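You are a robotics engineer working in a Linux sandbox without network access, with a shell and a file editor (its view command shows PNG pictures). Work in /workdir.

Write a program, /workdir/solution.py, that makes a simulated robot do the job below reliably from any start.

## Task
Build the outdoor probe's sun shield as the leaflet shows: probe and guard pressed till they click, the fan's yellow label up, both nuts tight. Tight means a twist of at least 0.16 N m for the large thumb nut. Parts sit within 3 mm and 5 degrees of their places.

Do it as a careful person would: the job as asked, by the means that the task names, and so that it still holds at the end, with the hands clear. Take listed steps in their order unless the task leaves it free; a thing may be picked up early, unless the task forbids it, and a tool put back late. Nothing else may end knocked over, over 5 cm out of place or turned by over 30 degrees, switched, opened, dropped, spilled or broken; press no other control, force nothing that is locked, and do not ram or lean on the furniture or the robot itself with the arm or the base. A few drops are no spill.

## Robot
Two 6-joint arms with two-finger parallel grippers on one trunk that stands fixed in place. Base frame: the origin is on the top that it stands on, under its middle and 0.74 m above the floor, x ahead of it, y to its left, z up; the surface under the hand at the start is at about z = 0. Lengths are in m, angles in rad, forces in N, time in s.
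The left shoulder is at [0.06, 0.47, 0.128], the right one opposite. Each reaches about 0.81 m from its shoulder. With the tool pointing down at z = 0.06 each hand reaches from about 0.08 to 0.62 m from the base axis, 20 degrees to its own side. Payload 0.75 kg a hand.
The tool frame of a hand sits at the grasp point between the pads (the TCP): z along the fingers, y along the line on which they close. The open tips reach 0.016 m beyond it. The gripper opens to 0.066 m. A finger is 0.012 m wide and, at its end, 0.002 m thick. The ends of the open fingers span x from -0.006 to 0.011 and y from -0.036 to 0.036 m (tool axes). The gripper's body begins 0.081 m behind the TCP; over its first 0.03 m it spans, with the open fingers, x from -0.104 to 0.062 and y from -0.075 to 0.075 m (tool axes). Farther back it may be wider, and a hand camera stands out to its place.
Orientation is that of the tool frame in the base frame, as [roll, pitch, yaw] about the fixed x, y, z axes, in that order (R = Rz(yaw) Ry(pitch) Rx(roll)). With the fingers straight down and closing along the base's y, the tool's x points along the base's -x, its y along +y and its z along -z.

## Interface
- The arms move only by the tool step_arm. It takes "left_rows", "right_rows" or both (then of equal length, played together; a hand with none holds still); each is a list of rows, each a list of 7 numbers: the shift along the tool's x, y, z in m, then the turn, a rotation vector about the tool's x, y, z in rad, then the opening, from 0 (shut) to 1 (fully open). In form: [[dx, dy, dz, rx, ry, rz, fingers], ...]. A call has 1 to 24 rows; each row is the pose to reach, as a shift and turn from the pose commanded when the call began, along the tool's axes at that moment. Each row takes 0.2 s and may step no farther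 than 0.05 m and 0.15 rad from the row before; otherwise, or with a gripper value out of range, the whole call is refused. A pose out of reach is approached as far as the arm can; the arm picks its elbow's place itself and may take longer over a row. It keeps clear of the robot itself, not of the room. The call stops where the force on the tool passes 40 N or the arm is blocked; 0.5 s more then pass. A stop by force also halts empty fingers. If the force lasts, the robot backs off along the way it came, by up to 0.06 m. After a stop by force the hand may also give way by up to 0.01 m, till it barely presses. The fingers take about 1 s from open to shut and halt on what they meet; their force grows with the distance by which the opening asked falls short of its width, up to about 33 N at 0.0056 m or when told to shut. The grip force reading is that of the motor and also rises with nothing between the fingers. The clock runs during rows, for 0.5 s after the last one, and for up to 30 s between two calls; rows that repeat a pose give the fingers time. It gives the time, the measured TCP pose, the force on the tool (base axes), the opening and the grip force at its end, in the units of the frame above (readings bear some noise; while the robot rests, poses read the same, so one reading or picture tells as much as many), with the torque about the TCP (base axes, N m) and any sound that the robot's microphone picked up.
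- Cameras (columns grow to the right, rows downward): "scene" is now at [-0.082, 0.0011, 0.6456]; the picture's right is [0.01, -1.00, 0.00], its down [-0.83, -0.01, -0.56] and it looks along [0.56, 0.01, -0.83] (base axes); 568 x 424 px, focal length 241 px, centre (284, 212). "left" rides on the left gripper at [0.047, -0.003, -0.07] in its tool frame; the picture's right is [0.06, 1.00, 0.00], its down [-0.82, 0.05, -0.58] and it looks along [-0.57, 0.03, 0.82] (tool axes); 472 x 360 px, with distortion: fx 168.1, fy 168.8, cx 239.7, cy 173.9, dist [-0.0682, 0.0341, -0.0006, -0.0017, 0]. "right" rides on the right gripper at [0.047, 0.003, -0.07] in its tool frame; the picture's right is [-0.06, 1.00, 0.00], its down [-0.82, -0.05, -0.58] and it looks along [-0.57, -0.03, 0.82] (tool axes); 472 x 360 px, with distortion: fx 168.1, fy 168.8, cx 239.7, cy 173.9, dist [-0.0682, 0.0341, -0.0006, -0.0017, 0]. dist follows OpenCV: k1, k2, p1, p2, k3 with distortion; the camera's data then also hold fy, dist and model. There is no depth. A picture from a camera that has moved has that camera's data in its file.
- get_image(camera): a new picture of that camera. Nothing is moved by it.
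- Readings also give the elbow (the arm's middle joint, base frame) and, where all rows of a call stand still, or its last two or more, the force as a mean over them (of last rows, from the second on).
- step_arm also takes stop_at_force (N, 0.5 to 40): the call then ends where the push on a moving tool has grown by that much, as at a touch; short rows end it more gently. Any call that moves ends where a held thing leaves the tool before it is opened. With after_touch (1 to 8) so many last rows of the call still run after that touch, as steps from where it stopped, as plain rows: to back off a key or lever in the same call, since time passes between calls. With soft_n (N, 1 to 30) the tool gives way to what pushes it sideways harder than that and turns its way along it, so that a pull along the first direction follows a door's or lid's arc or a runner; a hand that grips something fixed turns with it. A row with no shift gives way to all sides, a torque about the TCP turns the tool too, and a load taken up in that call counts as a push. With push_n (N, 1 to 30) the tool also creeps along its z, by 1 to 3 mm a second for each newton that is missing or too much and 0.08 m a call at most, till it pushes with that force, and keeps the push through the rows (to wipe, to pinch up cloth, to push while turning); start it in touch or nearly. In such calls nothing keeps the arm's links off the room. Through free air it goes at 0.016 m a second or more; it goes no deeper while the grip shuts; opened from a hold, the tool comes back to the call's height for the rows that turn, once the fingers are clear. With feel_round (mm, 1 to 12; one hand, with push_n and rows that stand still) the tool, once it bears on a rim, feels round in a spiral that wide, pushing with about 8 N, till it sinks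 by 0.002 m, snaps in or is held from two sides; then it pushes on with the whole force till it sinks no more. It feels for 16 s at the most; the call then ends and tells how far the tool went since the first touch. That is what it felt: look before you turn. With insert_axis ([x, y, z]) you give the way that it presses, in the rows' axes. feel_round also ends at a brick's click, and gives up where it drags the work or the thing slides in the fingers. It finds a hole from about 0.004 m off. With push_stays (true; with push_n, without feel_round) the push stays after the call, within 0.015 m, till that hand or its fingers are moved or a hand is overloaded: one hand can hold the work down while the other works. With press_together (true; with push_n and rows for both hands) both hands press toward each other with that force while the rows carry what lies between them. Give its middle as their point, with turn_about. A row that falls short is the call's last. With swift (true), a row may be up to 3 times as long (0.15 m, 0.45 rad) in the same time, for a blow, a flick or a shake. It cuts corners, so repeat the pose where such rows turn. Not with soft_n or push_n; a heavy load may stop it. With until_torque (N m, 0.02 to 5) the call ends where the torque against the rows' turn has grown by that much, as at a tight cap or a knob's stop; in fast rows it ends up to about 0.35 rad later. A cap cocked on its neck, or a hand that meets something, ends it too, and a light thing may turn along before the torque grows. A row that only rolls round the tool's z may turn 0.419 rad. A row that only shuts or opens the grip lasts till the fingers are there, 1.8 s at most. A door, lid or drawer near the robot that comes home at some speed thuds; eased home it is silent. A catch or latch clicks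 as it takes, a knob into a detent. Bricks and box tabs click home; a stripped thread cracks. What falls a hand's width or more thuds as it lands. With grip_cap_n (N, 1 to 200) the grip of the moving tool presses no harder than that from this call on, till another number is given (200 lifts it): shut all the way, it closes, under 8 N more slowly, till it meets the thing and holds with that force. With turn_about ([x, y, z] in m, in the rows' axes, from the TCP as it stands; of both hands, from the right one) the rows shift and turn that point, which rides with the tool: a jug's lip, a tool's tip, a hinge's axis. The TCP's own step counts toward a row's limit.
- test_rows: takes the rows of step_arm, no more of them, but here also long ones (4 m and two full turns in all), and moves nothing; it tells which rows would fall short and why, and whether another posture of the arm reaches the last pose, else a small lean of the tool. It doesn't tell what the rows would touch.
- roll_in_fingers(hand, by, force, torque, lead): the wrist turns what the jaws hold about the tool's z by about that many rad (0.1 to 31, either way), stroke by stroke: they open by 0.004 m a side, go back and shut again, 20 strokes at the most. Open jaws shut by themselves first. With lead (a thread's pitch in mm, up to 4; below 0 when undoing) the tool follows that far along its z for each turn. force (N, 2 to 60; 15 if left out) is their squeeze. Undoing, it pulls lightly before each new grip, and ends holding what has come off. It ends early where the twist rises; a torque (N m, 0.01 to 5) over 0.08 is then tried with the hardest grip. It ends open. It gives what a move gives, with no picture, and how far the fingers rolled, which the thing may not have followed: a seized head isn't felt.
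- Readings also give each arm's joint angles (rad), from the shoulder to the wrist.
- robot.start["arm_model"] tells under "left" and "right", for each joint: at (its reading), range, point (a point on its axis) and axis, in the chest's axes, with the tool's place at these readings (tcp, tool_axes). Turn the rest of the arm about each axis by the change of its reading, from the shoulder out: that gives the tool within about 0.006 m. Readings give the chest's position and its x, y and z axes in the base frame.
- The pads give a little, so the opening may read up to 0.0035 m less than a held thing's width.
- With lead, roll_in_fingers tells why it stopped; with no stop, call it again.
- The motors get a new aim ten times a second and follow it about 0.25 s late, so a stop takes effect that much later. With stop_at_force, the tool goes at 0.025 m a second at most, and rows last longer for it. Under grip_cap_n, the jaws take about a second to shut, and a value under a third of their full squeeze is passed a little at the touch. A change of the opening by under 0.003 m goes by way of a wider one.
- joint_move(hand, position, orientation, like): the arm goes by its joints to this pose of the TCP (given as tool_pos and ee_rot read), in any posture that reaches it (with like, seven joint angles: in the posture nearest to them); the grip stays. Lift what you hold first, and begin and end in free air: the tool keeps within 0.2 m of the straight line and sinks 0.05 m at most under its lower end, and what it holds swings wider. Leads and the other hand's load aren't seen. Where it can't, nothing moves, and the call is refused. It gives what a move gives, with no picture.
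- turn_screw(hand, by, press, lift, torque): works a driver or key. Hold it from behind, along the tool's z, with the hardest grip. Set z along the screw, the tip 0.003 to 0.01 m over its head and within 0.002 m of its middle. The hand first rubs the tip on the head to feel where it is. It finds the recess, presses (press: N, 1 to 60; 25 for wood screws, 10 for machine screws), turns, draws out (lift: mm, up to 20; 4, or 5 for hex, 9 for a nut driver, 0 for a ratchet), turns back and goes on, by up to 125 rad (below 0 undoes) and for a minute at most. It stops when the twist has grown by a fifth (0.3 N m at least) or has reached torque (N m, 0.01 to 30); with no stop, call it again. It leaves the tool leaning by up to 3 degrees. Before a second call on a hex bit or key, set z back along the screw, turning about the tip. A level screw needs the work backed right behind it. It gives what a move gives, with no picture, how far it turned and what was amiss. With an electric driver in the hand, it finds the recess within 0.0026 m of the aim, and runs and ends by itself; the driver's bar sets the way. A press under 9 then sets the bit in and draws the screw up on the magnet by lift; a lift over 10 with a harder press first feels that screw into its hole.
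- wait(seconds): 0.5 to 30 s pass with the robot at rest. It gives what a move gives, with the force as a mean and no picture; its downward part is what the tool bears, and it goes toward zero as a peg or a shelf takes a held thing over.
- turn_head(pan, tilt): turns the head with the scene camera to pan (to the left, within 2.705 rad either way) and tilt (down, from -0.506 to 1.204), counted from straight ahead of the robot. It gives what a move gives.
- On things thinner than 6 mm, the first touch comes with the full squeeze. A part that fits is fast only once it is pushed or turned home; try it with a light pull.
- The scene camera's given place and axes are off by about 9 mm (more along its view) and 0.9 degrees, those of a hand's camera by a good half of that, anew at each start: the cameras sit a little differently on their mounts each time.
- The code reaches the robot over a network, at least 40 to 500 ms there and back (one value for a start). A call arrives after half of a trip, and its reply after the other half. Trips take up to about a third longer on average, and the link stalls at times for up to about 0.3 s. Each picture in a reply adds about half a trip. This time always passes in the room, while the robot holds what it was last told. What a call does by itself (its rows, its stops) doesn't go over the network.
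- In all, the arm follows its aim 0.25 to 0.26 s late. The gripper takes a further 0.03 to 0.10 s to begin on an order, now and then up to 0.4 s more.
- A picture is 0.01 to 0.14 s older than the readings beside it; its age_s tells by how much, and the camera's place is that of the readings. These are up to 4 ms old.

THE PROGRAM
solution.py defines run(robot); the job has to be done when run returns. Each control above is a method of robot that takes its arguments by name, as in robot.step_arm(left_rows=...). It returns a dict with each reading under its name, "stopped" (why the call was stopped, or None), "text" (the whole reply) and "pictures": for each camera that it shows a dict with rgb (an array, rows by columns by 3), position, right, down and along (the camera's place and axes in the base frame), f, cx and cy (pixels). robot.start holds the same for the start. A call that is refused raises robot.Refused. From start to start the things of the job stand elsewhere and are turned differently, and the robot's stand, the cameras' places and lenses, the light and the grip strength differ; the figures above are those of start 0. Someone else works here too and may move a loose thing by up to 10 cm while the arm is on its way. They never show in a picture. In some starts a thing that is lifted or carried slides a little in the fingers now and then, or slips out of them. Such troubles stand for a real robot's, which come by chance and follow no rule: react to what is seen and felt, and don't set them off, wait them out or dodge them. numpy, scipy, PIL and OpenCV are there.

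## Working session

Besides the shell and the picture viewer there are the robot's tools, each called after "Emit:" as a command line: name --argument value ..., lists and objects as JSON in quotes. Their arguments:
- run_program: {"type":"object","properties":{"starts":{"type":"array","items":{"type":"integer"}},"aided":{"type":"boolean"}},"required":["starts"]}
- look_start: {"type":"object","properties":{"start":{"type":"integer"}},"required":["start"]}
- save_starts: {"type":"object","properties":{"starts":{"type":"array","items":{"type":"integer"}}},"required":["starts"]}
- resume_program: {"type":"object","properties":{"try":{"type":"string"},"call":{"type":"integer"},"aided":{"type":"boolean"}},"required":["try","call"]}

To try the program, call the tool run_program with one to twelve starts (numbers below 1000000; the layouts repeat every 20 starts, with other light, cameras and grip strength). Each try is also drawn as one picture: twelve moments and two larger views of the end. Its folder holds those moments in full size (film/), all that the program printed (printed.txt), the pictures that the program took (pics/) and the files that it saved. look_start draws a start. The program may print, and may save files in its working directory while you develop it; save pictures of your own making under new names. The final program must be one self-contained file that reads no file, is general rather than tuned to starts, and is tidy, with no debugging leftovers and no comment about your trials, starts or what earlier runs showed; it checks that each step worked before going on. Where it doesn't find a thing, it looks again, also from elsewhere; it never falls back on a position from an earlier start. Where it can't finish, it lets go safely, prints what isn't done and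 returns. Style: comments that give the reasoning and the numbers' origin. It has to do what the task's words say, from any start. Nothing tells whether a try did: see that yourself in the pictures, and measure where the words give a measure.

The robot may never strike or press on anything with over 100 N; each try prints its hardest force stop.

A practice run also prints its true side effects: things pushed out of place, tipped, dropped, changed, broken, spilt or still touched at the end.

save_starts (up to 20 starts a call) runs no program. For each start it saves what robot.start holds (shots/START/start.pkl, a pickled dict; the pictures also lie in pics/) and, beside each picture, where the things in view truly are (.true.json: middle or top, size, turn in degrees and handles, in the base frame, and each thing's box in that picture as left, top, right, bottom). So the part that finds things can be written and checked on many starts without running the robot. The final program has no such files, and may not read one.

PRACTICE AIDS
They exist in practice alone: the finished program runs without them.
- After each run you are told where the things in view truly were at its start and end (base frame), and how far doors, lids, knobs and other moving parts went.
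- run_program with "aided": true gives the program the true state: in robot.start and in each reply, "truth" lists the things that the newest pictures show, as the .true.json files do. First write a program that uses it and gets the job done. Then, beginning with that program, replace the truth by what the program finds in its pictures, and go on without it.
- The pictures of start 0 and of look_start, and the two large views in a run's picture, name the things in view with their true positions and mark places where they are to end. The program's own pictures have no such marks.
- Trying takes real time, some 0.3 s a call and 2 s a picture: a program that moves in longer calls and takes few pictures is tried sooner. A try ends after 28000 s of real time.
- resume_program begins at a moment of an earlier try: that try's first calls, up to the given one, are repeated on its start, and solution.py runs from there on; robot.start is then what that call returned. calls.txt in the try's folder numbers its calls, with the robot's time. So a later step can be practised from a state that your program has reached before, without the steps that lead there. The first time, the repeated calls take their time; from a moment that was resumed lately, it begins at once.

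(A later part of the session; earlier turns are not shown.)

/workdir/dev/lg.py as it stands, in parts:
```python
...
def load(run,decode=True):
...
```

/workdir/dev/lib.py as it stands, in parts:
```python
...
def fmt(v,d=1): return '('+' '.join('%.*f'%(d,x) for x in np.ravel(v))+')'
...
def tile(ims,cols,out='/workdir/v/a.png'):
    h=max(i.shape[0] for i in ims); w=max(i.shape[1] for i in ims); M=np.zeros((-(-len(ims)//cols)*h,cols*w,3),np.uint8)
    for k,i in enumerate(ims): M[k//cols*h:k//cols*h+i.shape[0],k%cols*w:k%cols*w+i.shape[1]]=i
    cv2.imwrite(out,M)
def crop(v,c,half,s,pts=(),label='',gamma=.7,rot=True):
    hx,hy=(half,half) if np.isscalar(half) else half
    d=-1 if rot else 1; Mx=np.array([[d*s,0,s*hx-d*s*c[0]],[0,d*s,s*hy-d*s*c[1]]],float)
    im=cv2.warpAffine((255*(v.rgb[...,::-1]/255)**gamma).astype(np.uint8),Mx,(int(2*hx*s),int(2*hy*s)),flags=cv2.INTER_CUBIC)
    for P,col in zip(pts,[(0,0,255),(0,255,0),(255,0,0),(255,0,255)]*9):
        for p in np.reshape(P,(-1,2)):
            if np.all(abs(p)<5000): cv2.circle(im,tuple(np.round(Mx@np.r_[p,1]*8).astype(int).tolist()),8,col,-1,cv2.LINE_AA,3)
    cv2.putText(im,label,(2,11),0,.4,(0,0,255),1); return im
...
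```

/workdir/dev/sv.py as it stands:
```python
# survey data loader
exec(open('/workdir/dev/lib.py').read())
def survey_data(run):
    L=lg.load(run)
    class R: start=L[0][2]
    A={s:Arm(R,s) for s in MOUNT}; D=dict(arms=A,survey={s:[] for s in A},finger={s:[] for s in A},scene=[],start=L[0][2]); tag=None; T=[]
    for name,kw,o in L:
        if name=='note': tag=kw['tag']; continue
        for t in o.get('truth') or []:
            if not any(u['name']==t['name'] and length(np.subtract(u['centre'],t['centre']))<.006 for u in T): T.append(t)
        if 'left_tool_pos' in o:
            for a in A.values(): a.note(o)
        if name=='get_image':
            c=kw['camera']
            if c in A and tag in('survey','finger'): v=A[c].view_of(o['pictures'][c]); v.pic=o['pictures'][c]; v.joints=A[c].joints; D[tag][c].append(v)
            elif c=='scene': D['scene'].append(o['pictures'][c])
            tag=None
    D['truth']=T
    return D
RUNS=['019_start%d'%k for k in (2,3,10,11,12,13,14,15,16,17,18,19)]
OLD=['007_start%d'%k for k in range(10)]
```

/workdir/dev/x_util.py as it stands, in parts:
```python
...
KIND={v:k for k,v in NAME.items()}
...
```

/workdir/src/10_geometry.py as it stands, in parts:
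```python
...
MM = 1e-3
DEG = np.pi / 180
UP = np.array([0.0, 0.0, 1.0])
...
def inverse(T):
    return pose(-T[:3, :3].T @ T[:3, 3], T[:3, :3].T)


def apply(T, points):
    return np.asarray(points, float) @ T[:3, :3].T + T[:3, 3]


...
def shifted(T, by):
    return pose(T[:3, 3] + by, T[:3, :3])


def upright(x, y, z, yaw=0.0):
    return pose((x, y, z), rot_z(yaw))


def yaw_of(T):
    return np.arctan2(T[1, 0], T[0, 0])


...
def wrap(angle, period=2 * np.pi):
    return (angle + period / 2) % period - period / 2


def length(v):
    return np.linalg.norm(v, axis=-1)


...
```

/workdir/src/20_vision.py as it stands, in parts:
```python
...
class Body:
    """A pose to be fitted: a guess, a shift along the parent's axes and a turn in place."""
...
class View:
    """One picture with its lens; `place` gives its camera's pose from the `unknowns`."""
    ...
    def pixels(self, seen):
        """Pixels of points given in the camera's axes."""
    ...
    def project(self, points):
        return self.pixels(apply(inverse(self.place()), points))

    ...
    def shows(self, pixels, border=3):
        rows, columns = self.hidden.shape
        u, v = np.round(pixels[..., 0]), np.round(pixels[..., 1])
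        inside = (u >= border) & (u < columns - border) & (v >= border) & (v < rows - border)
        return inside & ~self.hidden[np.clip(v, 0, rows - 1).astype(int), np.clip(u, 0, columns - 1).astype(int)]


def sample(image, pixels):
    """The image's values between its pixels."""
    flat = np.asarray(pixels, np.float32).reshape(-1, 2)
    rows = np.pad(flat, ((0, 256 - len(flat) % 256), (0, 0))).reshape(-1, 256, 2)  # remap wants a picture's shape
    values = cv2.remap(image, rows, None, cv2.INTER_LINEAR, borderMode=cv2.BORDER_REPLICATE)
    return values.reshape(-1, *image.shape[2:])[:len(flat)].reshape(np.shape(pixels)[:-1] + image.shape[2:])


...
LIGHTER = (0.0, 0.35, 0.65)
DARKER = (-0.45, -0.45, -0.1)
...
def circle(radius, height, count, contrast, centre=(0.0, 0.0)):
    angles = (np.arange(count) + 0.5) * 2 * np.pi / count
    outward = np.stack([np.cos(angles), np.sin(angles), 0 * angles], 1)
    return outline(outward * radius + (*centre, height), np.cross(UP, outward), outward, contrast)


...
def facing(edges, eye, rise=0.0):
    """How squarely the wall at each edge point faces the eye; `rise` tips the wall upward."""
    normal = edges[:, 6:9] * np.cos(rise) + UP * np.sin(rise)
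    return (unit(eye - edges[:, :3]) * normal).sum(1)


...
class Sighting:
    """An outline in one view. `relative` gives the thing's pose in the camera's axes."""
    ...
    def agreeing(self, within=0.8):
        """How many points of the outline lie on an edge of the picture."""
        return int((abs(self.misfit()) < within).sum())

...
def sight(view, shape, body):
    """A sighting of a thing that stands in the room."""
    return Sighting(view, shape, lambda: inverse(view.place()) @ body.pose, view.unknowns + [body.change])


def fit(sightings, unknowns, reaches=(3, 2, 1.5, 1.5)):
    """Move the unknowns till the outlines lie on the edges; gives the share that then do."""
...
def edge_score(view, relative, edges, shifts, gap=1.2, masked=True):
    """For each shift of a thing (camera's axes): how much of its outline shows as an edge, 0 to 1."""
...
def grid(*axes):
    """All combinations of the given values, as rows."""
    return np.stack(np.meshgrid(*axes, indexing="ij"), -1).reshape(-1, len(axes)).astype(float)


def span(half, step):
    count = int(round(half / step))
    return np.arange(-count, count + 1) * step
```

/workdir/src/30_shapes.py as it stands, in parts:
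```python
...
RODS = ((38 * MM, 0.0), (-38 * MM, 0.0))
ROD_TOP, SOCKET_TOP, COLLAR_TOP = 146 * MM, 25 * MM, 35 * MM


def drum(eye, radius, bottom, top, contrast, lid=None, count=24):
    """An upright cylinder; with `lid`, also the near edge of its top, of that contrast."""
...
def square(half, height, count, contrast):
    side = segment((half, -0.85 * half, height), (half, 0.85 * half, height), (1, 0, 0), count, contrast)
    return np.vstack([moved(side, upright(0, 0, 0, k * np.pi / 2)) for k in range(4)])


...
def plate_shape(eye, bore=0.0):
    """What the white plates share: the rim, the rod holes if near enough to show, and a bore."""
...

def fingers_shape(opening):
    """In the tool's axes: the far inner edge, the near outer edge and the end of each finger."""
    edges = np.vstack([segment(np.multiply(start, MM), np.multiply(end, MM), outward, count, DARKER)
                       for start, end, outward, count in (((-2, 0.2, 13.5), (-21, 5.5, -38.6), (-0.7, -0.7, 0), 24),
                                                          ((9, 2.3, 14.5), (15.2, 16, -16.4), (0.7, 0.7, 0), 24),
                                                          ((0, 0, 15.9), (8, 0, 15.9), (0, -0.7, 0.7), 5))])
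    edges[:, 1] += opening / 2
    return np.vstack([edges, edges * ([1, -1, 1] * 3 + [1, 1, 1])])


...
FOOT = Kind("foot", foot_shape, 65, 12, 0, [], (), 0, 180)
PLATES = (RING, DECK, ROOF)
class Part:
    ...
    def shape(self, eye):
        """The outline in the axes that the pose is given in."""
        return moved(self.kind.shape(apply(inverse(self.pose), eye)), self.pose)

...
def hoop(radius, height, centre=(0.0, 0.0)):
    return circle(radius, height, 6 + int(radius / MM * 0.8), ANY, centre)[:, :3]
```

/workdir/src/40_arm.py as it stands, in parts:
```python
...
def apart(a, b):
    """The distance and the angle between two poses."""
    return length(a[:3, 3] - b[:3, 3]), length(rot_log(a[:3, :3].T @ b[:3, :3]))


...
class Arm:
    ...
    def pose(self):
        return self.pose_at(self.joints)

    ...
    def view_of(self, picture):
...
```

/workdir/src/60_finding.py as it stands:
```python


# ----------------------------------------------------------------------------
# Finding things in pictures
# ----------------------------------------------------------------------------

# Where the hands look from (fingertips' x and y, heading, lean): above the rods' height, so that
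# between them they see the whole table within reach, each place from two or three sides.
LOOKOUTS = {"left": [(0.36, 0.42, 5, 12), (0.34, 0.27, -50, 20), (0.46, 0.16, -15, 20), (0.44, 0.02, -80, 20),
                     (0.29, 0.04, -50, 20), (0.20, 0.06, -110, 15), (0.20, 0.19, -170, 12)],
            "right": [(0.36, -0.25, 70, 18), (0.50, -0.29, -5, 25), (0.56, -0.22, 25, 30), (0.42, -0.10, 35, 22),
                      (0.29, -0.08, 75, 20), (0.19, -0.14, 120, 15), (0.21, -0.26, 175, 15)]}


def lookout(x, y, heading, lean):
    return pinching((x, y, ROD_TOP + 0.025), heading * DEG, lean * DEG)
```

View /workdir/v/a.png

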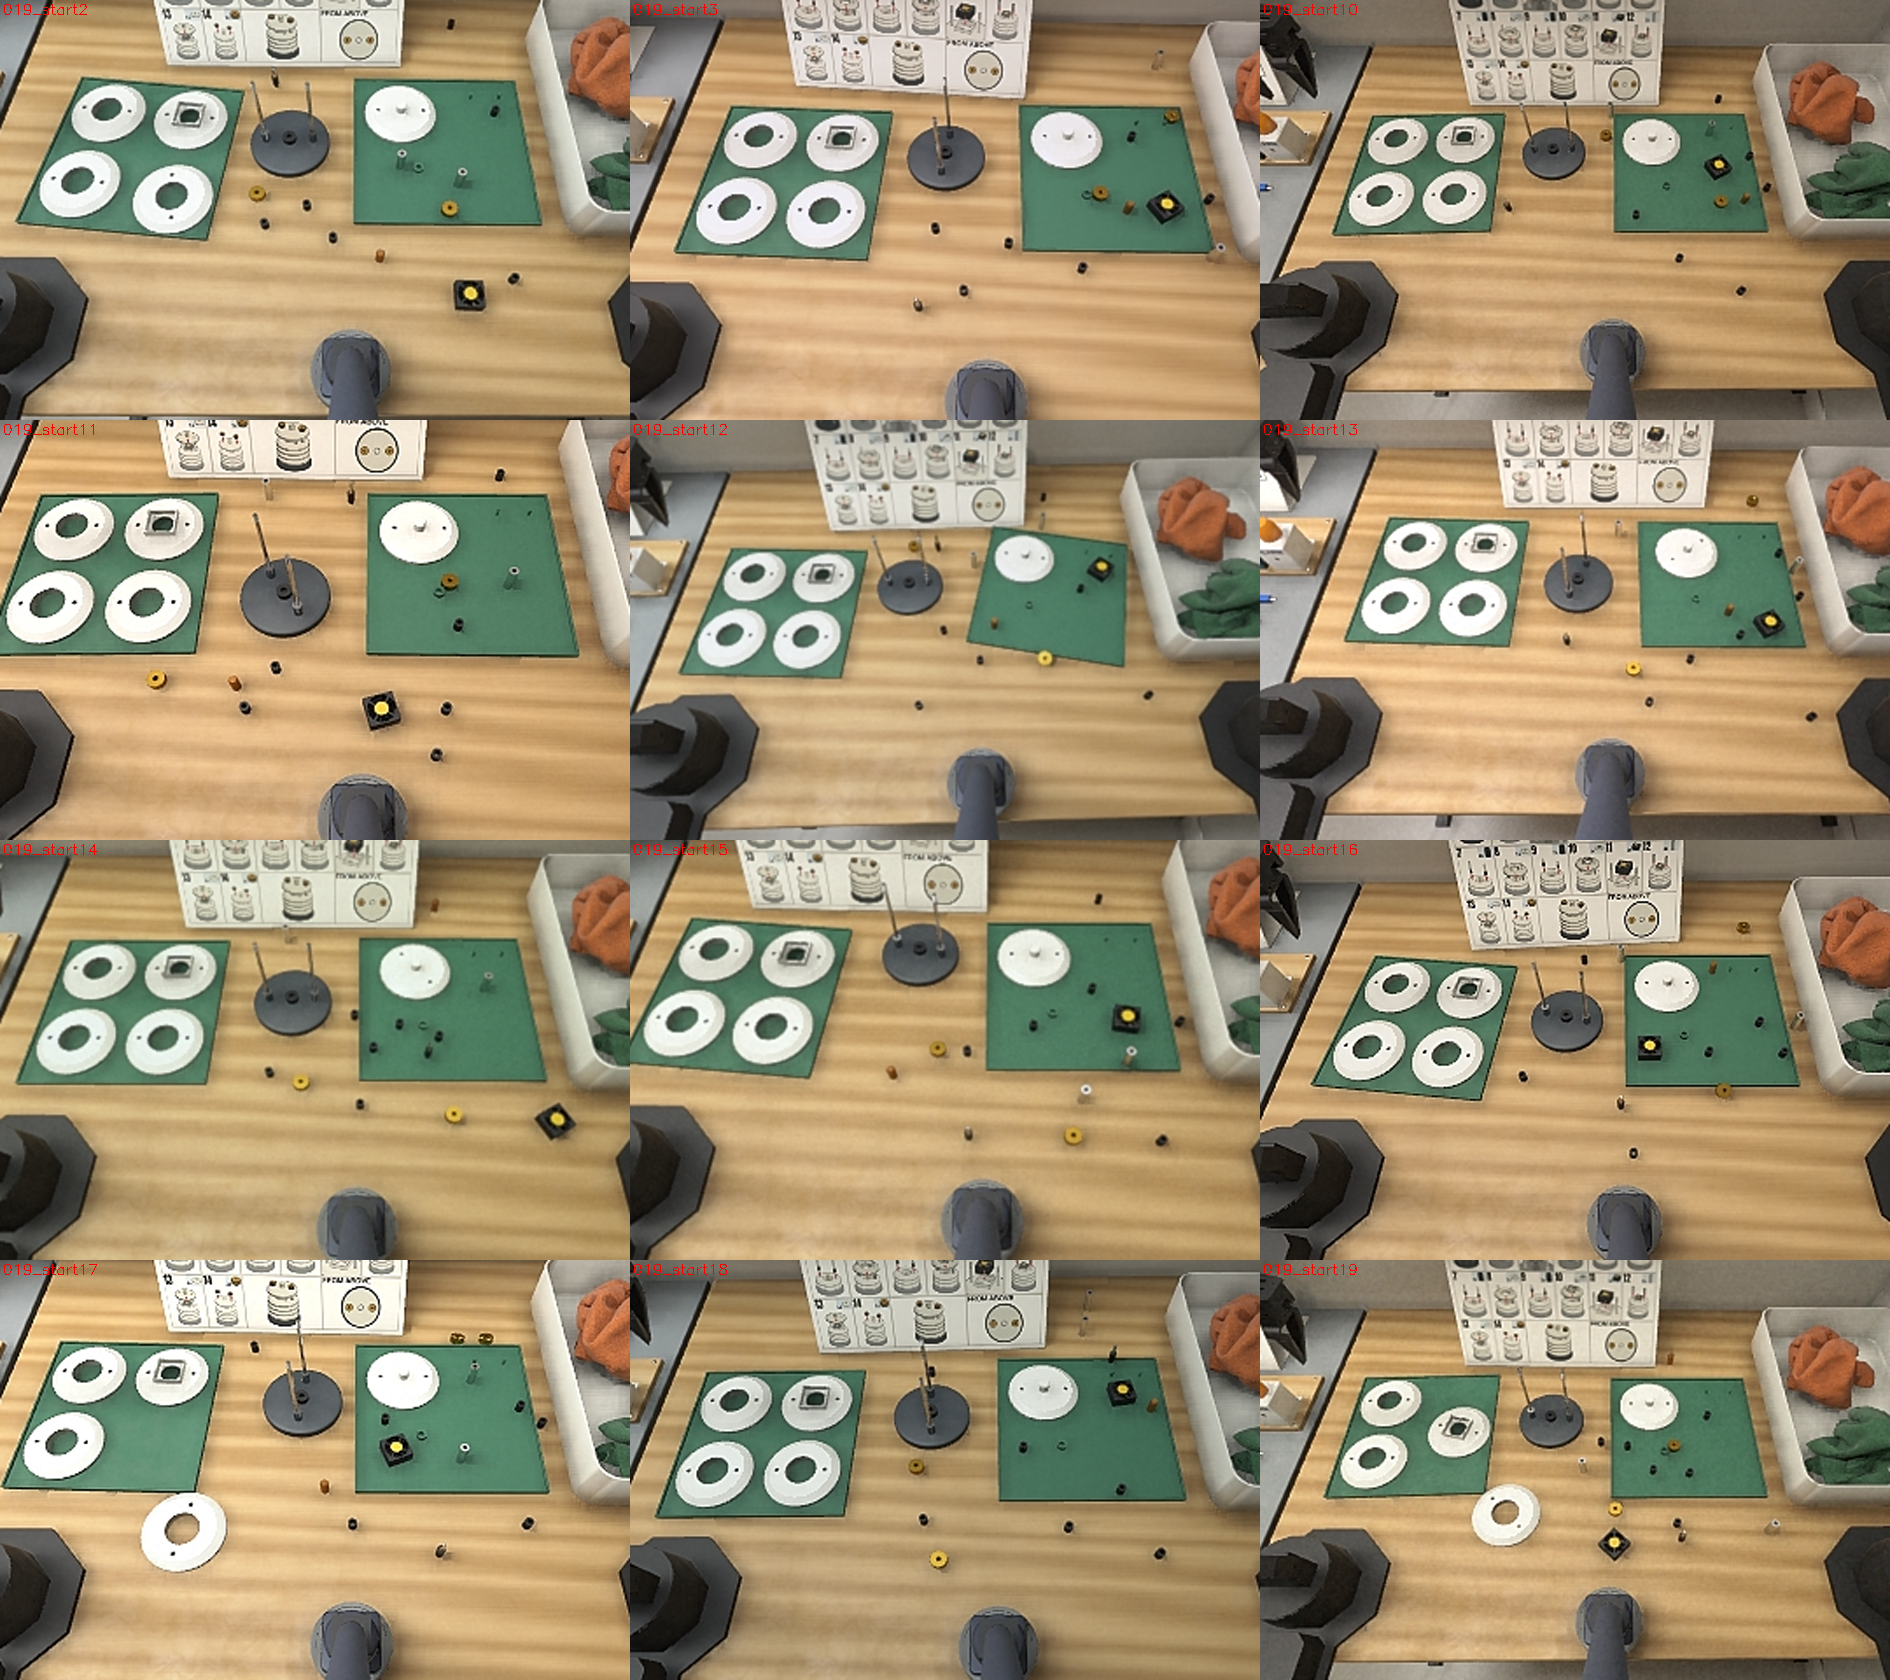

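```bash
cd /workdir && cat > /tmp/a.py <<'EOF'
exec(open('/workdir/dev/sv.py').read())
np.set_printoptions(formatter={'float':lambda x:'%5.2f'%x})
rows={}
for k in range(20):
    S=pickle.load(open(f'shots/{k}/start.pkl','rb')); T=json=None
    import json
    T=json.load(open(f'shots/{k}/pics/000_scene.true.json'))['things']
    p=S['pictures']['scene']; P=pose(p['position'],np.c_[p['right'],p['down'],p['along']]); v=View(p,lambda:P,[])
    def col(pts): 
        c=sample(v.rgb,v.project(np.array(pts))); l=np.log(c+8); return np.c_[l[:,1]-l[:,0],l[:,0]-l[:,2],l[:,1]-l[:,2],c.mean(1)/100]
    f=[t for t in T if t['name']=='shield foot'][0]['centre']; r=[t for t in T if t['name']=='louvre ring'][0]['centre']
    rows.setdefault('wood',[]).append(np.percentile(col(grid(np.arange(.08,.15,.004),np.arange(-.2,.25,.01),[0])),[10,50,90],axis=0))
    rows.setdefault('foot',[]).append(np.percentile(col(hoop(.052,.012,f[:2])),[30,50,70],axis=0))
    rows.setdefault('ring',[]).append(np.percentile(col(hoop(.045,.019,r[:2])),[30,50,70],axis=0))
    rows.setdefault('green',[]).append(np.percentile(col(hoop(.01,.019,r[:2])),[30,50,70],axis=0))
    if k==0: print([t for t in T if t['name'] not in KIND])
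for n,a in rows.items():
    a=np.array(a); print(n,'min',a[:,0].min(0),'medmin',a[:,1].min(0),'medmax',a[:,1].max(0),'max',a[:,2].max(0))
EOF
OMP_NUM_THREADS=1 python /tmp/a.py
```

```text
[]
wood min [-0.23  0.10  0.07  1.27] medmin [-0.21  0.45  0.29  1.39] medmax [-0.16  0.56  0.36  1.80] max [-0.03  0.62  0.40  2.20]
foot min [-0.19 -0.10 -0.04  0.57] medmin [-0.12 -0.08 -0.03  0.65] medmax [ 0.06  0.23  0.14  0.94] max [ 0.07  0.50  0.32  1.51]
ring min [-0.03 -0.14 -0.03  1.01] medmin [-0.03 -0.04  0.00  1.21] medmax [ 0.08  0.07  0.19  2.55] max [ 0.29  0.09  0.22  2.55]
green min [-0.01 -0.15 -0.03  0.61] medmin [-0.00 -0.11 -0.00  0.77] medmax [ 0.30  0.03  0.21  2.50] max [ 0.31  0.09  0.22  2.53]
```

```bash
cd /workdir && python - <<'EOF'
s=open('src/30_shapes.py').read()
s=s.replace('''def fingers_shape(opening):''','''def board_shape(eye):
    low, high = square(BOARD_HALF, 0, 16, DARKER), square(BOARD_HALF, BOARD_RIM, 16, DARKER)
    return np.vstack([low[facing(low, eye) > 0], high[facing(high, eye) < 0]])


def fingers_shape(opening):''')
s=s.replace('''ROD_TOP, SOCKET_TOP, COLLAR_TOP = 146 * MM, 25 * MM, 35 * MM
''','''ROD_TOP, SOCKET_TOP, COLLAR_TOP = 146 * MM, 25 * MM, 35 * MM
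BOARD_HALF, BOARD_FLOOR, BOARD_RIM = 145 * MM, 5 * MM, 9 * MM  # the green boards that parts lie on
''')
open('src/30_shapes.py','w').write(s)
EOF
cat >> src/60_finding.py <<'EOF'


CELL = 2 * MM
TABLE = grid(np.arange(370) * CELL, np.arange(-300, 300) * CELL, [0]).reshape(370, 600, 3)  # all that is in reach


def from_above(view, image, height=0.0):
    """An image of this view spread out over the table's cells."""
    return sample(image, view.project(TABLE + UP * height))


def tints(rgb):
    """Green against red, and green against blue, whatever the brightness."""
    logs = np.log(rgb + 8)
    return logs[..., 1] - logs[..., 0], logs[..., 1] - logs[..., 2]


def likeness(views, shape, place, shifts):
    """For each shift of a thing, how well its outline shows, 0 to 1; near views count most."""
    total, weights = 0.0, 0.0
    for view in views:
        camera = inverse(view.place())
        relative = camera @ place
        if relative[2, 3] > 0.04 and view.shows(view.pixels(relative[:3, 3])):
            weight = length(relative[:3, 3]) ** -2
            total += weight * edge_score(view, relative, shape(inverse(relative)[:3, 3]), shifts @ camera[:3, :3].T)
            weights += weight
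    return total / weights if weights else np.zeros(len(shifts))


def search(views, shape, place, half, step):
    """The best likeness near a place, and the pose that has it."""
    shifts = grid(span(half, step), span(half, step), [0])
    scores = likeness(views, shape, place, shifts)
    return scores.max(), shifted(place, shifts[np.argmax(scores)])


def best_turn(views, shape, place, period):
    """The same place, turned as its outline shows best."""
    turns = [place @ upright(0, 0, 0, yaw) for yaw in np.arange(0, period, 3 * DEG)]
    return max(turns, key=lambda turn: likeness(views, shape, turn, np.zeros((1, 3)))[0])


def find_discs(scene, radius, height, contrast, count):
    """The places where large discs stand out best in the picture of the whole table."""
    found = [search([scene], lambda eye: circle(radius, height, 40, contrast), pose(middle), 0.04, 2.5 * MM)
             for middle in TABLE[60::40, 20::40].reshape(-1, 3)]
    places = []
    for _, place in sorted(found, key=lambda option: -option[0]):
        if all(apart(place, other)[0] > radius for other in places):
            places.append(place)
    return places[:count]


def find_boards(scene):
    # Green against red is about -0.2 on the wood, 0 on grey things and 0.3 on the boards.
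    green = tints(from_above(scene, scene.rgb, BOARD_FLOOR))[0] > 0.15
    boards = []
    for contour in cv2.findContours(green.astype(np.uint8), cv2.RETR_EXTERNAL, cv2.CHAIN_APPROX_SIMPLE)[0]:
        middle, sides, angle = cv2.minAreaRect(TABLE[contour[:, 0, 1], contour[:, 0, 0], :2].astype(np.float32))
        if np.allclose(sides, 2 * BOARD_HALF, rtol=0.12):
            boards.append(upright(*middle, 0, angle * DEG))
    return boards
EOF
cat > /tmp/a.py <<'EOF'
exec(open('/workdir/dev/sv.py').read())
for r in RUNS:
    D=survey_data(r); p=D['scene'][-1]; P=pose(p['position'],np.c_[p['right'],p['down'],p['along']]); v=View(p,lambda:P,[])
    t=time.time(); B=find_boards(v); W=find_discs(v,.06,.011,LIGHTER,5); F=find_discs(v,.065,.008,DARKER,1)
    big=np.array([t['centre'][:2] for t in D['truth'] if KIND.get(t['name']) in PLATES]); foot=[t['centre'][:2] for t in D['truth'] if t['name']=='shield foot']
    print(r,'%.1f'%(time.time()-t),[fmt(np.r_[b[:2,3]*1e3,wrap(yaw_of(b),np.pi/2)/DEG],0) for b in B],[fmt(min((w[:2,3]-big),key=length)*1e3,0) for w in W],fmt((F[0][:2,3]-foot[0])*1e3,0))
EOF
OMP_NUM_THREADS=1 python /tmp/a.py
```

```text
019_start2 4.1 ['(390 -140 0)', '(380 359 -5)'] ['(23 6)', '(28 13)', '(27 11)', '(27 13)', '(32 15)'] (23 9)
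019_start3 3.9 ['(336 -198 -1)', '(329 311 -3)'] ['(-23 -12)', '(-23 -6)', '(-27 -10)', '(-19 -11)', '(-32 1)'] (-28 -6)
019_start10 3.8 ['(375 -138 0)', '(373 390 2)'] ['(9 12)', '(7 13)', '(10 14)', '(8 10)', '(6 14)'] (6 9)
019_start11 4.1 ['(373 374 1)', '(372 -165 -1)'] ['(12 -3)', '(11 -9)', '(9 -8)', '(8 -17)', '(12 -6)'] (3 -9)
019_start12 4.0 ['(370 -131 -11)', '(327 403 -1)'] ['(1 23)', '(-17 20)', '(-14 24)', '(-10 22)', '(-12 20)'] (-6 18)
019_start13 4.6 ['(387 326 -2)', '(380 -185 0)'] ['(13 7)', '(16 7)', '(15 5)', '(9 15)', '(19 8)'] (13 12)
019_start14 4.1 ['(356 -148 0)', '(352 376 0)'] ['(-9 -1)', '(-11 1)', '(-6 -0)', '(-6 3)', '(-7 2)'] (-10 -2)
019_start15 4.3 ['(378 -146 0)', '(378 399 -5)'] ['(14 13)', '(13 3)', '(12 11)', '(11 10)', '(12 11)'] (13 5)
019_start16 3.6 ['(346 -160 0)', '(333 352 -6)'] ['(-19 -11)', '(-18 -12)', '(-20 -9)', '(-21 -17)', '(-22 -11)'] (-22 -14)
019_start17 4.1 ['(378 386 -2)', '(375 -146 0)'] ['(9 8)', '(12 7)', '(8 3)', '(7 10)', '(2 7)'] (4 7)
019_start18 3.9 ['(359 -162 0)', '(330 354 0)'] ['(-10 -22)', '(-15 -23)', '(-14 -27)', '(-12 -12)', '(-9 -26)'] (-13 -19)
019_start19 3.8 ['(366 395 2)', '(361 -132 0)'] ['(-7 19)', '(-10 18)', '(-5 17)', '(-8 18)', '(-8 14)'] (-10 16)
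```

```bash
cd /workdir && cat > /tmp/cal.py <<'EOF'
def ground(boards, position):
    on = any(abs(apply(inverse(board), position)[:2]).max() < BOARD_HALF for board in boards)
    return BOARD_FLOOR if on else 0.0

def scene_view(p):
    body=Body(pose(p['position'],np.c_[p['right'],p['down'],p['along']]),[.012]*3+[.016]*3)
    return View(p,lambda:body.pose,[body.change])

def align(arm, views, scene):
    """Coarse"""
    points = TABLE[40:300:7, 120:-20:7].reshape(-1,3)+UP*5*MM
    def marks(view):
        return np.clip(tints(view.rgb)[0], -0.15, 0.2)
    plan = from_above(scene, marks(scene), 5*MM)
    for blur in (0.03, 0.012):
        known = ndimage.gaussian_filter(plan, blur / CELL)[40:300:7, 120:-20:7].ravel()
        pics=[]
        for v in views:
            w=(~v.hidden).astype(np.float32); s=blur/0.3*168
            pics.append(cv2.GaussianBlur(marks(v)*w,(0,0),s)/(cv2.GaussianBlur(w,(0,0),s)+1e-3))
        use=[v.shows(v.project(points),12)&(length(points-v.place()[:3,3])<.42)&(apply(inverse(v.place()),points)[:,2]>.05) for v in views]
        def res(x):
            arm.errors.value=x[:12]*arm.errors.spread
            return np.concatenate([x]+[(sample(p,v.project(points[u]+np.r_[x[12:],0]*.015))-known[u])/.1 for v,p,u in zip(views,pics,use)])
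        x=least_squares(res,x if blur<.02 else np.zeros(14),diff_step=None,jac=lambda x:np.stack([(res(x+.1*e)-res(x-.1*e))/.2 for e in np.eye(14)],1),max_nfev=6).x
        res(x)
    return x[12:]*15

def calibrate(D,mode):
    scene=scene_view(D['scene'][-1]); A=D['arms']
    boards=find_boards(scene); W=find_discs(scene,.06,.011,LIGHTER,5); F=find_discs(scene,.065,.008,DARKER,1)
    loose=[.03,.03,.2*MM,1e-4,1e-4]
    marks=[(board_shape,Body(b,loose+[.05])) for b in boards]
    rim=lambda eye:plate_shape(eye*1)[:0] if 0 else (lambda r:r[facing(r,eye,55*DEG)>.08])(circle(60*MM,6.4*MM,60,LIGHTER))
    marks+=[(rim,Body(shifted(w,UP*ground(boards,w[:3,3])),loose+[1e-4])) for w in W]
    marks+=[(lambda eye:drum(eye,65*MM,0,11.2*MM,DARKER,count=60),Body(F[0],loose+[1e-4]))]
    FS=[]; out=''
    for s,a in A.items():
        fs=[Sighting(v,lambda eye,v=v:fingers_shape(v.opening),lambda a=a:inverse(a.mount.pose),[a.mount.change],False) for v in (D['survey'][s][4],D['finger'][s][0])]
        out+='f%.2f '%fit(fs,[a.mount.change],(16,12,8,5,3,2,1.5)); FS+=fs
        V=[]
        for v in D['survey'][s]:
            a.joints,a.opening=v.joints,v.opening; V.append(a.view_of(v.pic))
        D['survey'][s]=V
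        if mode: out+=fmt(align(a,V,scene),0)+fmt(a.errors.value[3:6]*1e3,0)
    V=D['survey']['left']+D['survey']['right']
    U=[a.errors for a in A.values()]+scene.unknowns+[b.change for _,b in marks]
    def sights(far): return [sight(v,sh,b) for sh,b in marks for v in V if length(v.place()[:3,3]-b.pose[:3,3])<far]+[sight(scene,sh,b) for sh,b in marks]
    fit(sights(.45),U,(28,24,20,16,12,8,5))
    S=sights(.6); fit(S,U,(8,6,4,3))
    sh=fit(S+FS,U+[a.mount.change for a in A.values()]+[v.unknowns[2] for v in V],(3,2,1.5))
    for s in A:
        q=[x for x in S if x.view in D['survey'][s]]; out+=' %s %.2f %s'%(s[0],sum(x.agreeing() for x in q)/sum(x.expected for x in q),fmt(A[s].errors.value[3:6]*1e3,0))
    D.update(marks=marks,views=V,sceneview=scene,S=S)
    return out
EOF
cat > /tmp/a.py <<'EOF'
exec(open('/workdir/dev/sv.py').read()); exec(open('/tmp/cal.py').read())
for r in RUNS:
    D=survey_data(r); t=time.time(); out=calibrate(D,int(sys.argv[1]))
    big=np.array([t['centre'][:2] for t in D['truth'] if KIND.get(t['name']) in PLATES+(FOOT,)])
    e=np.array([min((b.pose[:2,3]-big),key=length)*1e3 for _,b in D['marks'][2:]])
    print(r[9:],'%.0fs'%(time.time()-t),out,fmt(e.mean(0)),fmt(e.std(0)),flush=True)
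EOF
export OMP_NUM_THREADS=1; python /tmp/a.py 0 > /tmp/o0 & python /tmp/a.py 1 > /tmp/o1; wait; cat /tmp/o0 /tmp/o1
```

```text
2 12s f0.97 f0.95  l 0.97 (80 20 -3) r 0.90 (-87 -18 84) (3.3 1.8) (0.6 0.2)
3 12s f0.98 f0.97  l 0.96 (21 -19 -16) r 0.92 (-43 13 -43) (-1.1 -2.0) (0.9 0.5)
10 11s f0.96 f0.94  l 0.97 (-57 56 49) r 0.92 (3 14 30) (-5.1 1.5) (0.6 0.3)
11 10s f0.97 f0.93  l 0.98 (28 -8 -44) r 0.91 (29 30 -26) (-0.4 -0.9) (1.1 0.5)
12 10s f0.98 f0.89  l 0.92 (1 -16 -43) r 0.88 (-35 11 -94) (-2.1 2.4) (0.4 0.3)
13 11s f0.97 f0.97  l 0.97 (-40 58 -14) r 0.92 (-25 54 -32) (-4.0 1.4) (0.5 0.5)
14 10s f0.97 f0.95  l 0.97 (-18 67 -27) r 0.91 (15 18 34) (-9.2 0.4) (0.7 0.2)
15 10s f0.99 f0.94  l 0.97 (1 35 1) r 0.91 (-69 33 7) (-3.7 -1.3) (0.7 0.6)
16 11s f0.96 f0.93  l 0.96 (-47 34 -9) r 0.92 (-11 11 -18) (-4.7 -3.1) (0.2 0.2)
17 10s f0.86 f0.98  l 0.53 (120 -1 30) r 0.93 (8 -37 50) (0.9 5.0) (2.0 0.8)
18 10s f0.97 f0.93  l 0.96 (-15 -44 -29) r 0.92 (-100 8 44) (3.3 -7.7) (1.9 1.0)
19 9s f0.91 f0.99  l 0.97 (20 9 47) r 0.92 (-35 19 47) (-3.5 2.3) (0.3 0.4)
2 15s f0.97 (-21 -12)(82 -5 -2)f0.95 (-16 -10)(-82 -7 84) l 0.97 (80 20 -3) r 0.90 (-87 -18 84) (3.3 1.8) (0.6 0.2)
3 16s f0.98 (16 4)(21 -14 -16)f0.97 (25 -8)(-37 -10 -44) l 0.96 (21 -19 -16) r 0.92 (-43 13 -43) (-1.1 -2.0) (0.9 0.5)
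10 14s f0.96 (-13 -15)(-54 35 48)f0.94 (-9 -4)(5 16 35) l 0.97 (-57 56 49) r 0.92 (3 14 30) (-5.1 1.5) (0.6 0.3)
11 12s f0.97 (-5 2)(35 -33 -49)f0.93 (-1 17)(25 25 -24) l 0.98 (28 -8 -44) r 0.91 (29 30 -26) (-0.4 -0.9) (1.1 0.5)
12 13s f0.98 (19 -11)(13 -27 -51)f0.89 (-11 -5)(-29 6 -94) l 0.93 (1 -16 -43) r 0.89 (-35 11 -94) (-2.1 2.4) (0.4 0.3)
13 12s f0.97 (-24 -7)(-41 52 -12)f0.97 (-18 -15)(-20 41 -38) l 0.97 (-40 58 -14) r 0.92 (-25 54 -32) (-4.0 1.4) (0.5 0.5)
14 13s f0.97 (-2 -4)(-14 49 -30)f0.95 (3 0)(14 24 38) l 0.97 (-18 67 -27) r 0.91 (15 18 34) (-9.2 0.4) (0.7 0.2)
15 13s f0.99 (-13 -10)(3 11 2)f0.94 (-17 0)(-62 32 4) l 0.97 (1 35 1) r 0.92 (-69 33 7) (-3.7 -1.3) (0.7 0.6)
16 13s f0.96 (13 9)(-48 25 -9)f0.93 (17 7)(-11 -4 -18) l 0.96 (-47 34 -9) r 0.91 (-11 11 -18) (-4.7 -3.1) (0.3 0.2)
17 12s f0.86 (-1 -5)(113 -44 37)f0.98 (-0 -3)(5 -23 60) l 0.52 (120 0 30) r 0.93 (9 -37 50) (0.8 4.9) (2.0 0.9)
18 12s f0.97 (7 15)(-25 -36 -28)f0.93 (4 7)(-94 -0 36) l 0.96 (-15 -44 -29) r 0.92 (-100 8 44) (3.3 -7.7) (1.9 1.0)
19 13s f0.91 (7 -13)(19 -7 49)f0.99 (-3 -15)(-27 25 45) l 0.97 (20 9 47) r 0.92 (-35 20 47) (-3.5 2.3) (0.3 0.4)
```

```bash
cd /workdir && cat > /tmp/a.py <<'EOF'
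exec(open('/workdir/dev/sv.py').read()); exec(open('/tmp/cal.py').read())
D=survey_data('019_start17'); print(calibrate(D,0)); a=D['arms']['left']; print(a.mount.change.value*1e3,a.errors.value*1e3)
ims=[]
for v in D['survey']['left']+D['finger']['left']:
    S=[s for s in D['S'] if s.view is v and len(s.points)]
    f=v.pixels(apply(inverse(a.mount.pose),fingers_shape(v.opening)[:,:3]))
    ims.append(crop(v,(236,150),(236,150),1.3,[f]+[np.vstack([v.pixels(apply(s.relative(),s.points)) for s in S])] if S else [f],rot=False)); print(v.unknowns[2].value*1e3,v.focal,v.centre)
tile(ims,3)
print([p.pic['age_s'] for p in survey_data('019_start17')['survey']['left']])
EOF
export OMP_NUM_THREADS=1; python /tmp/a.py
```

```text
f0.86 f0.98  l 0.53 (120 -1 30) r 0.93 (8 -37 50)
[ -3.1  -0.5   0.9   3.2  -3.3 -15.6] [-25.1   0.2   4.1 120.0  -0.6  29.6  -0.4  -1.8   2.7   4.1  -3.7  -4.0]
[  0.0  -0.0  -0.0   0.2   0.5  -0.2] [168.1 168.8] [239.2 173.4]
[ -0.1   0.1   0.0  -1.0  -0.6  -0.2] [168.1 168.8] [239.2 173.4]
[  0.0   0.1   0.0  -0.5   0.3  -0.3] [168.1 168.8] [239.2 173.4]
[ -0.1   0.0   0.0  -0.3  -0.1  -0.9] [168.1 168.8] [239.2 173.4]
[ -0.0  -0.0  -0.0   0.2   0.2   0.3] [168.1 168.8] [239.2 173.4]
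[ -0.0  -0.1   0.0   0.6  -0.3   0.8] [168.1 168.8] [239.2 173.4]
[ -0.0  -0.0   0.0   0.3   0.1   0.6] [168.1 168.8] [239.2 173.4]
[  0.0   0.0   0.0   0.0   0.0   0.0] [168.1 168.8] [239.2 173.4]
[0.091, 0.085, 0.087, 0.074, 0.079, 0.086, 0.09]
```

View /workdir/v/a.png

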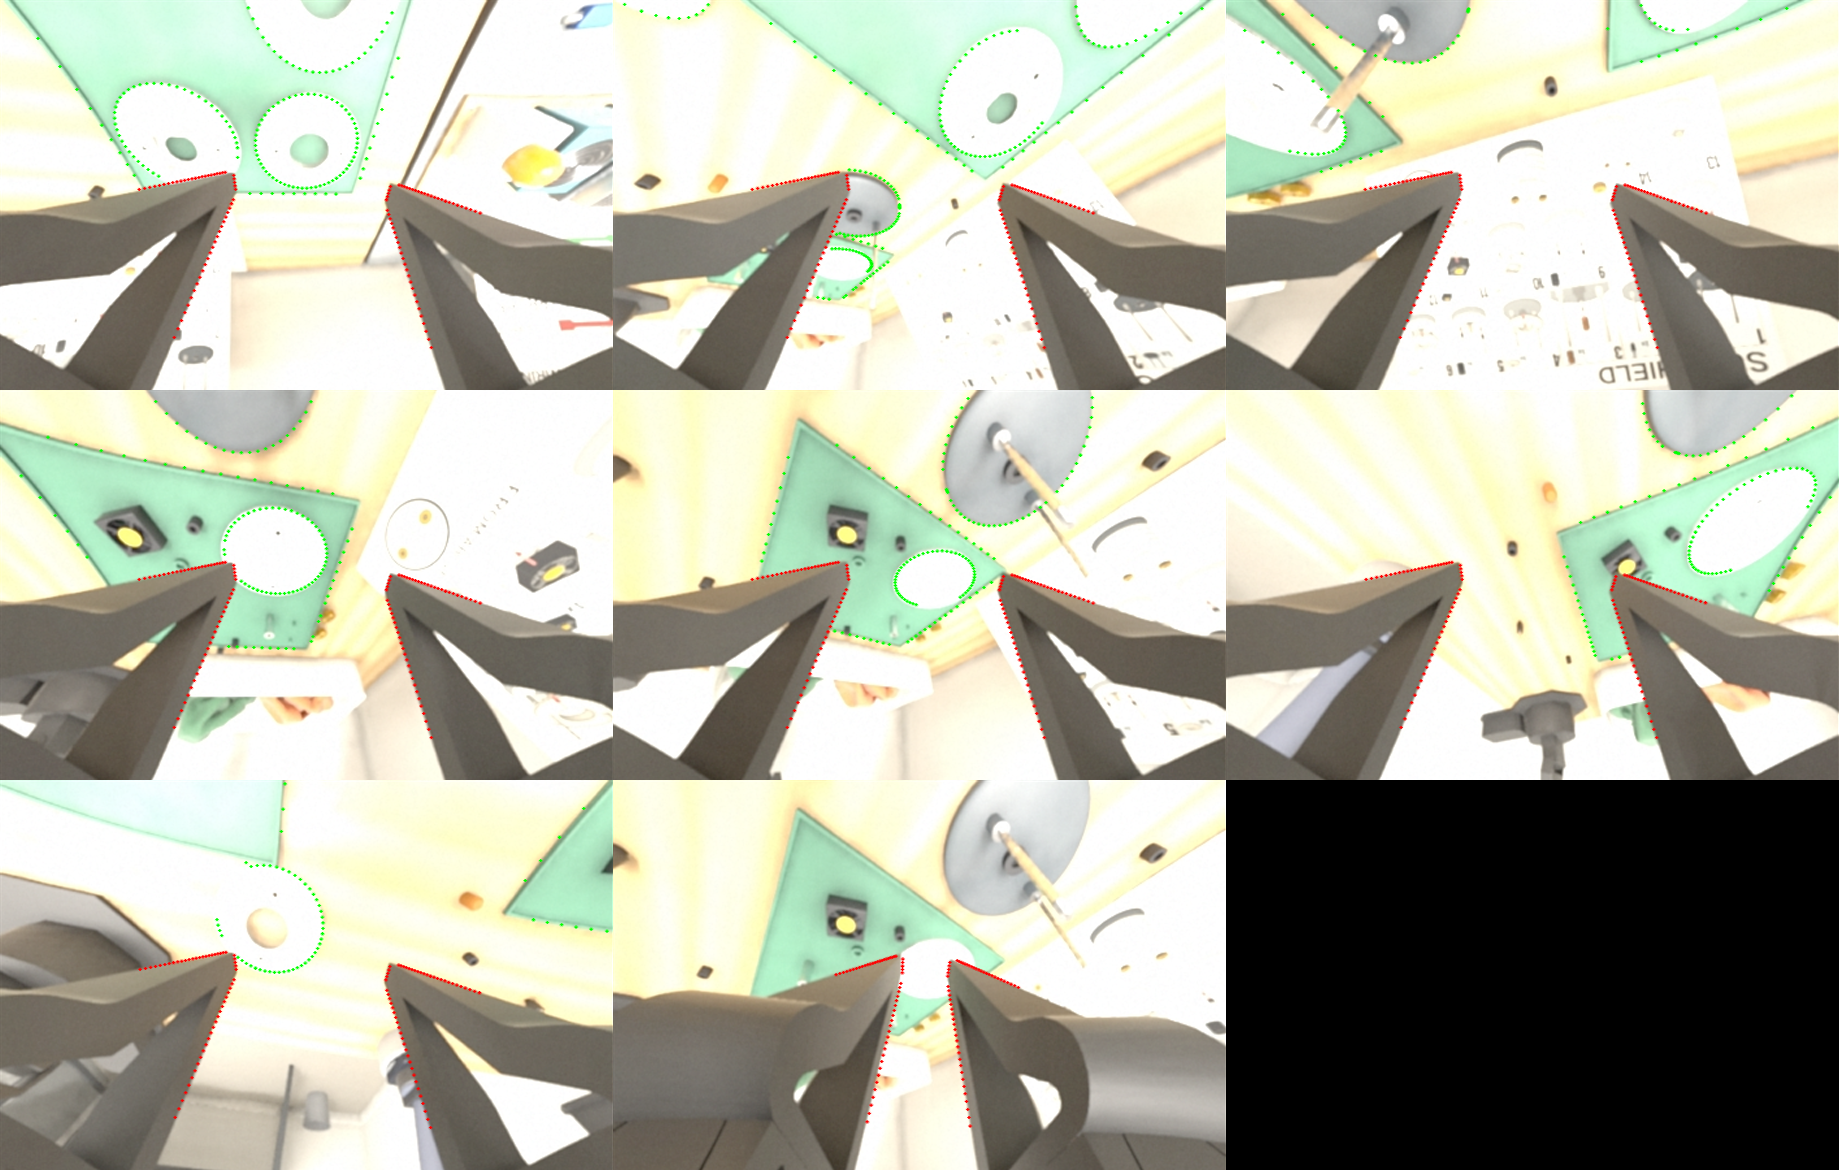

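```bash
cd /workdir && cat > /tmp/a.py <<'EOF'
exec(open('/workdir/dev/sv.py').read())
ims=[]
for k in range(20):
    S=pickle.load(open(f'shots/{k}/start.pkl','rb'))
    print(k,[(c[0],int(np.median(p['rgb'][:150])),'%.2f'%(p['rgb'].max(2)>250).mean()) for c,p in S['pictures'].items()],end='  ' if k%2==0 else '\n')
    ims+=[cv2.resize(S['pictures'][c]['rgb'][...,::-1],(236,180),interpolation=cv2.INTER_AREA) for c in('left','right')]
tile(ims,8)
for r in RUNS:
    D=survey_data(r)
    print(r,[[int(np.median(v.rgb[:150])) for v in D['survey'][s]] for s in('left','right')])
EOF
export OMP_NUM_THREADS=1; python /tmp/a.py
```

```text
0 [('s', 135, '0.01'), ('r', 120, '0.03'), ('l', 152, '0.10')]  1 [('s', 120, '0.01'), ('r', 108, '0.00'), ('l', 113, '0.01')]
2 [('s', 118, '0.01'), ('r', 108, '0.00'), ('l', 123, '0.00')]  3 [('s', 120, '0.00'), ('r', 131, '0.04'), ('l', 130, '0.05')]
4 [('s', 102, '0.00'), ('r', 109, '0.00'), ('l', 113, '0.02')]  5 [('s', 109, '0.00'), ('r', 98, '0.00'), ('l', 131, '0.03')]
6 [('s', 104, '0.00'), ('r', 119, '0.02'), ('l', 113, '0.01')]  7 [('s', 125, '0.00'), ('r', 136, '0.02'), ('l', 118, '0.00')]
8 [('s', 111, '0.01'), ('r', 118, '0.03'), ('l', 132, '0.11')]  9 [('s', 118, '0.01'), ('r', 133, '0.00'), ('l', 150, '0.15')]
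10 [('s', 108, '0.00'), ('r', 113, '0.00'), ('l', 127, '0.06')]  11 [('s', 131, '0.03'), ('r', 136, '0.04'), ('l', 157, '0.03')]
12 [('s', 119, '0.00'), ('r', 122, '0.00'), ('l', 123, '0.01')]  13 [('s', 123, '0.03'), ('r', 114, '0.00'), ('l', 128, '0.09')]
14 [('s', 121, '0.00'), ('r', 111, '0.00'), ('l', 119, '0.00')]  15 [('s', 116, '0.00'), ('r', 140, '0.12'), ('l', 132, '0.02')]
16 [('s', 120, '0.00'), ('r', 114, '0.01'), ('l', 127, '0.05')]  17 [('s', 135, '0.04'), ('r', 110, '0.00'), ('l', 246, '0.55')]
18 [('s', 116, '0.00'), ('r', 126, '0.03'), ('l', 116, '0.05')]  19 [('s', 124, '0.01'), ('r', 98, '0.00'), ('l', 110, '0.00')]
019_start2 [[139, 134, 157, 143, 120, 135, 142], [124, 125, 126, 137, 158, 152, 112]]
019_start3 [[173, 166, 157, 164, 150, 128, 135], [145, 124, 134, 164, 161, 163, 140]]
019_start10 [[158, 154, 132, 142, 120, 125, 133], [116, 110, 122, 133, 149, 141, 123]]
019_start11 [[168, 146, 173, 162, 124, 131, 121], [122, 112, 133, 128, 138, 153, 127]]
019_start12 [[153, 153, 156, 134, 111, 143, 117], [121, 125, 129, 140, 153, 138, 120]]
019_start13 [[170, 160, 175, 164, 136, 123, 140], [113, 128, 121, 133, 150, 138, 115]]
019_start14 [[164, 153, 144, 147, 109, 122, 112], [125, 113, 128, 124, 141, 129, 118]]
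019_start15 [[143, 163, 138, 129, 123, 128, 121], [115, 124, 139, 153, 142, 145, 118]]
019_start16 [[155, 165, 153, 148, 111, 136, 127], [109, 114, 119, 121, 135, 130, 107]]
019_start17 [[254, 254, 253, 253, 247, 253, 253], [125, 117, 122, 127, 155, 141, 128]]
019_start18 [[125, 143, 136, 134, 103, 112, 105], [123, 118, 128, 134, 146, 138, 117]]
019_start19 [[131, 128, 130, 141, 106, 111, 117], [114, 113, 119, 133, 129, 124, 111]]
```

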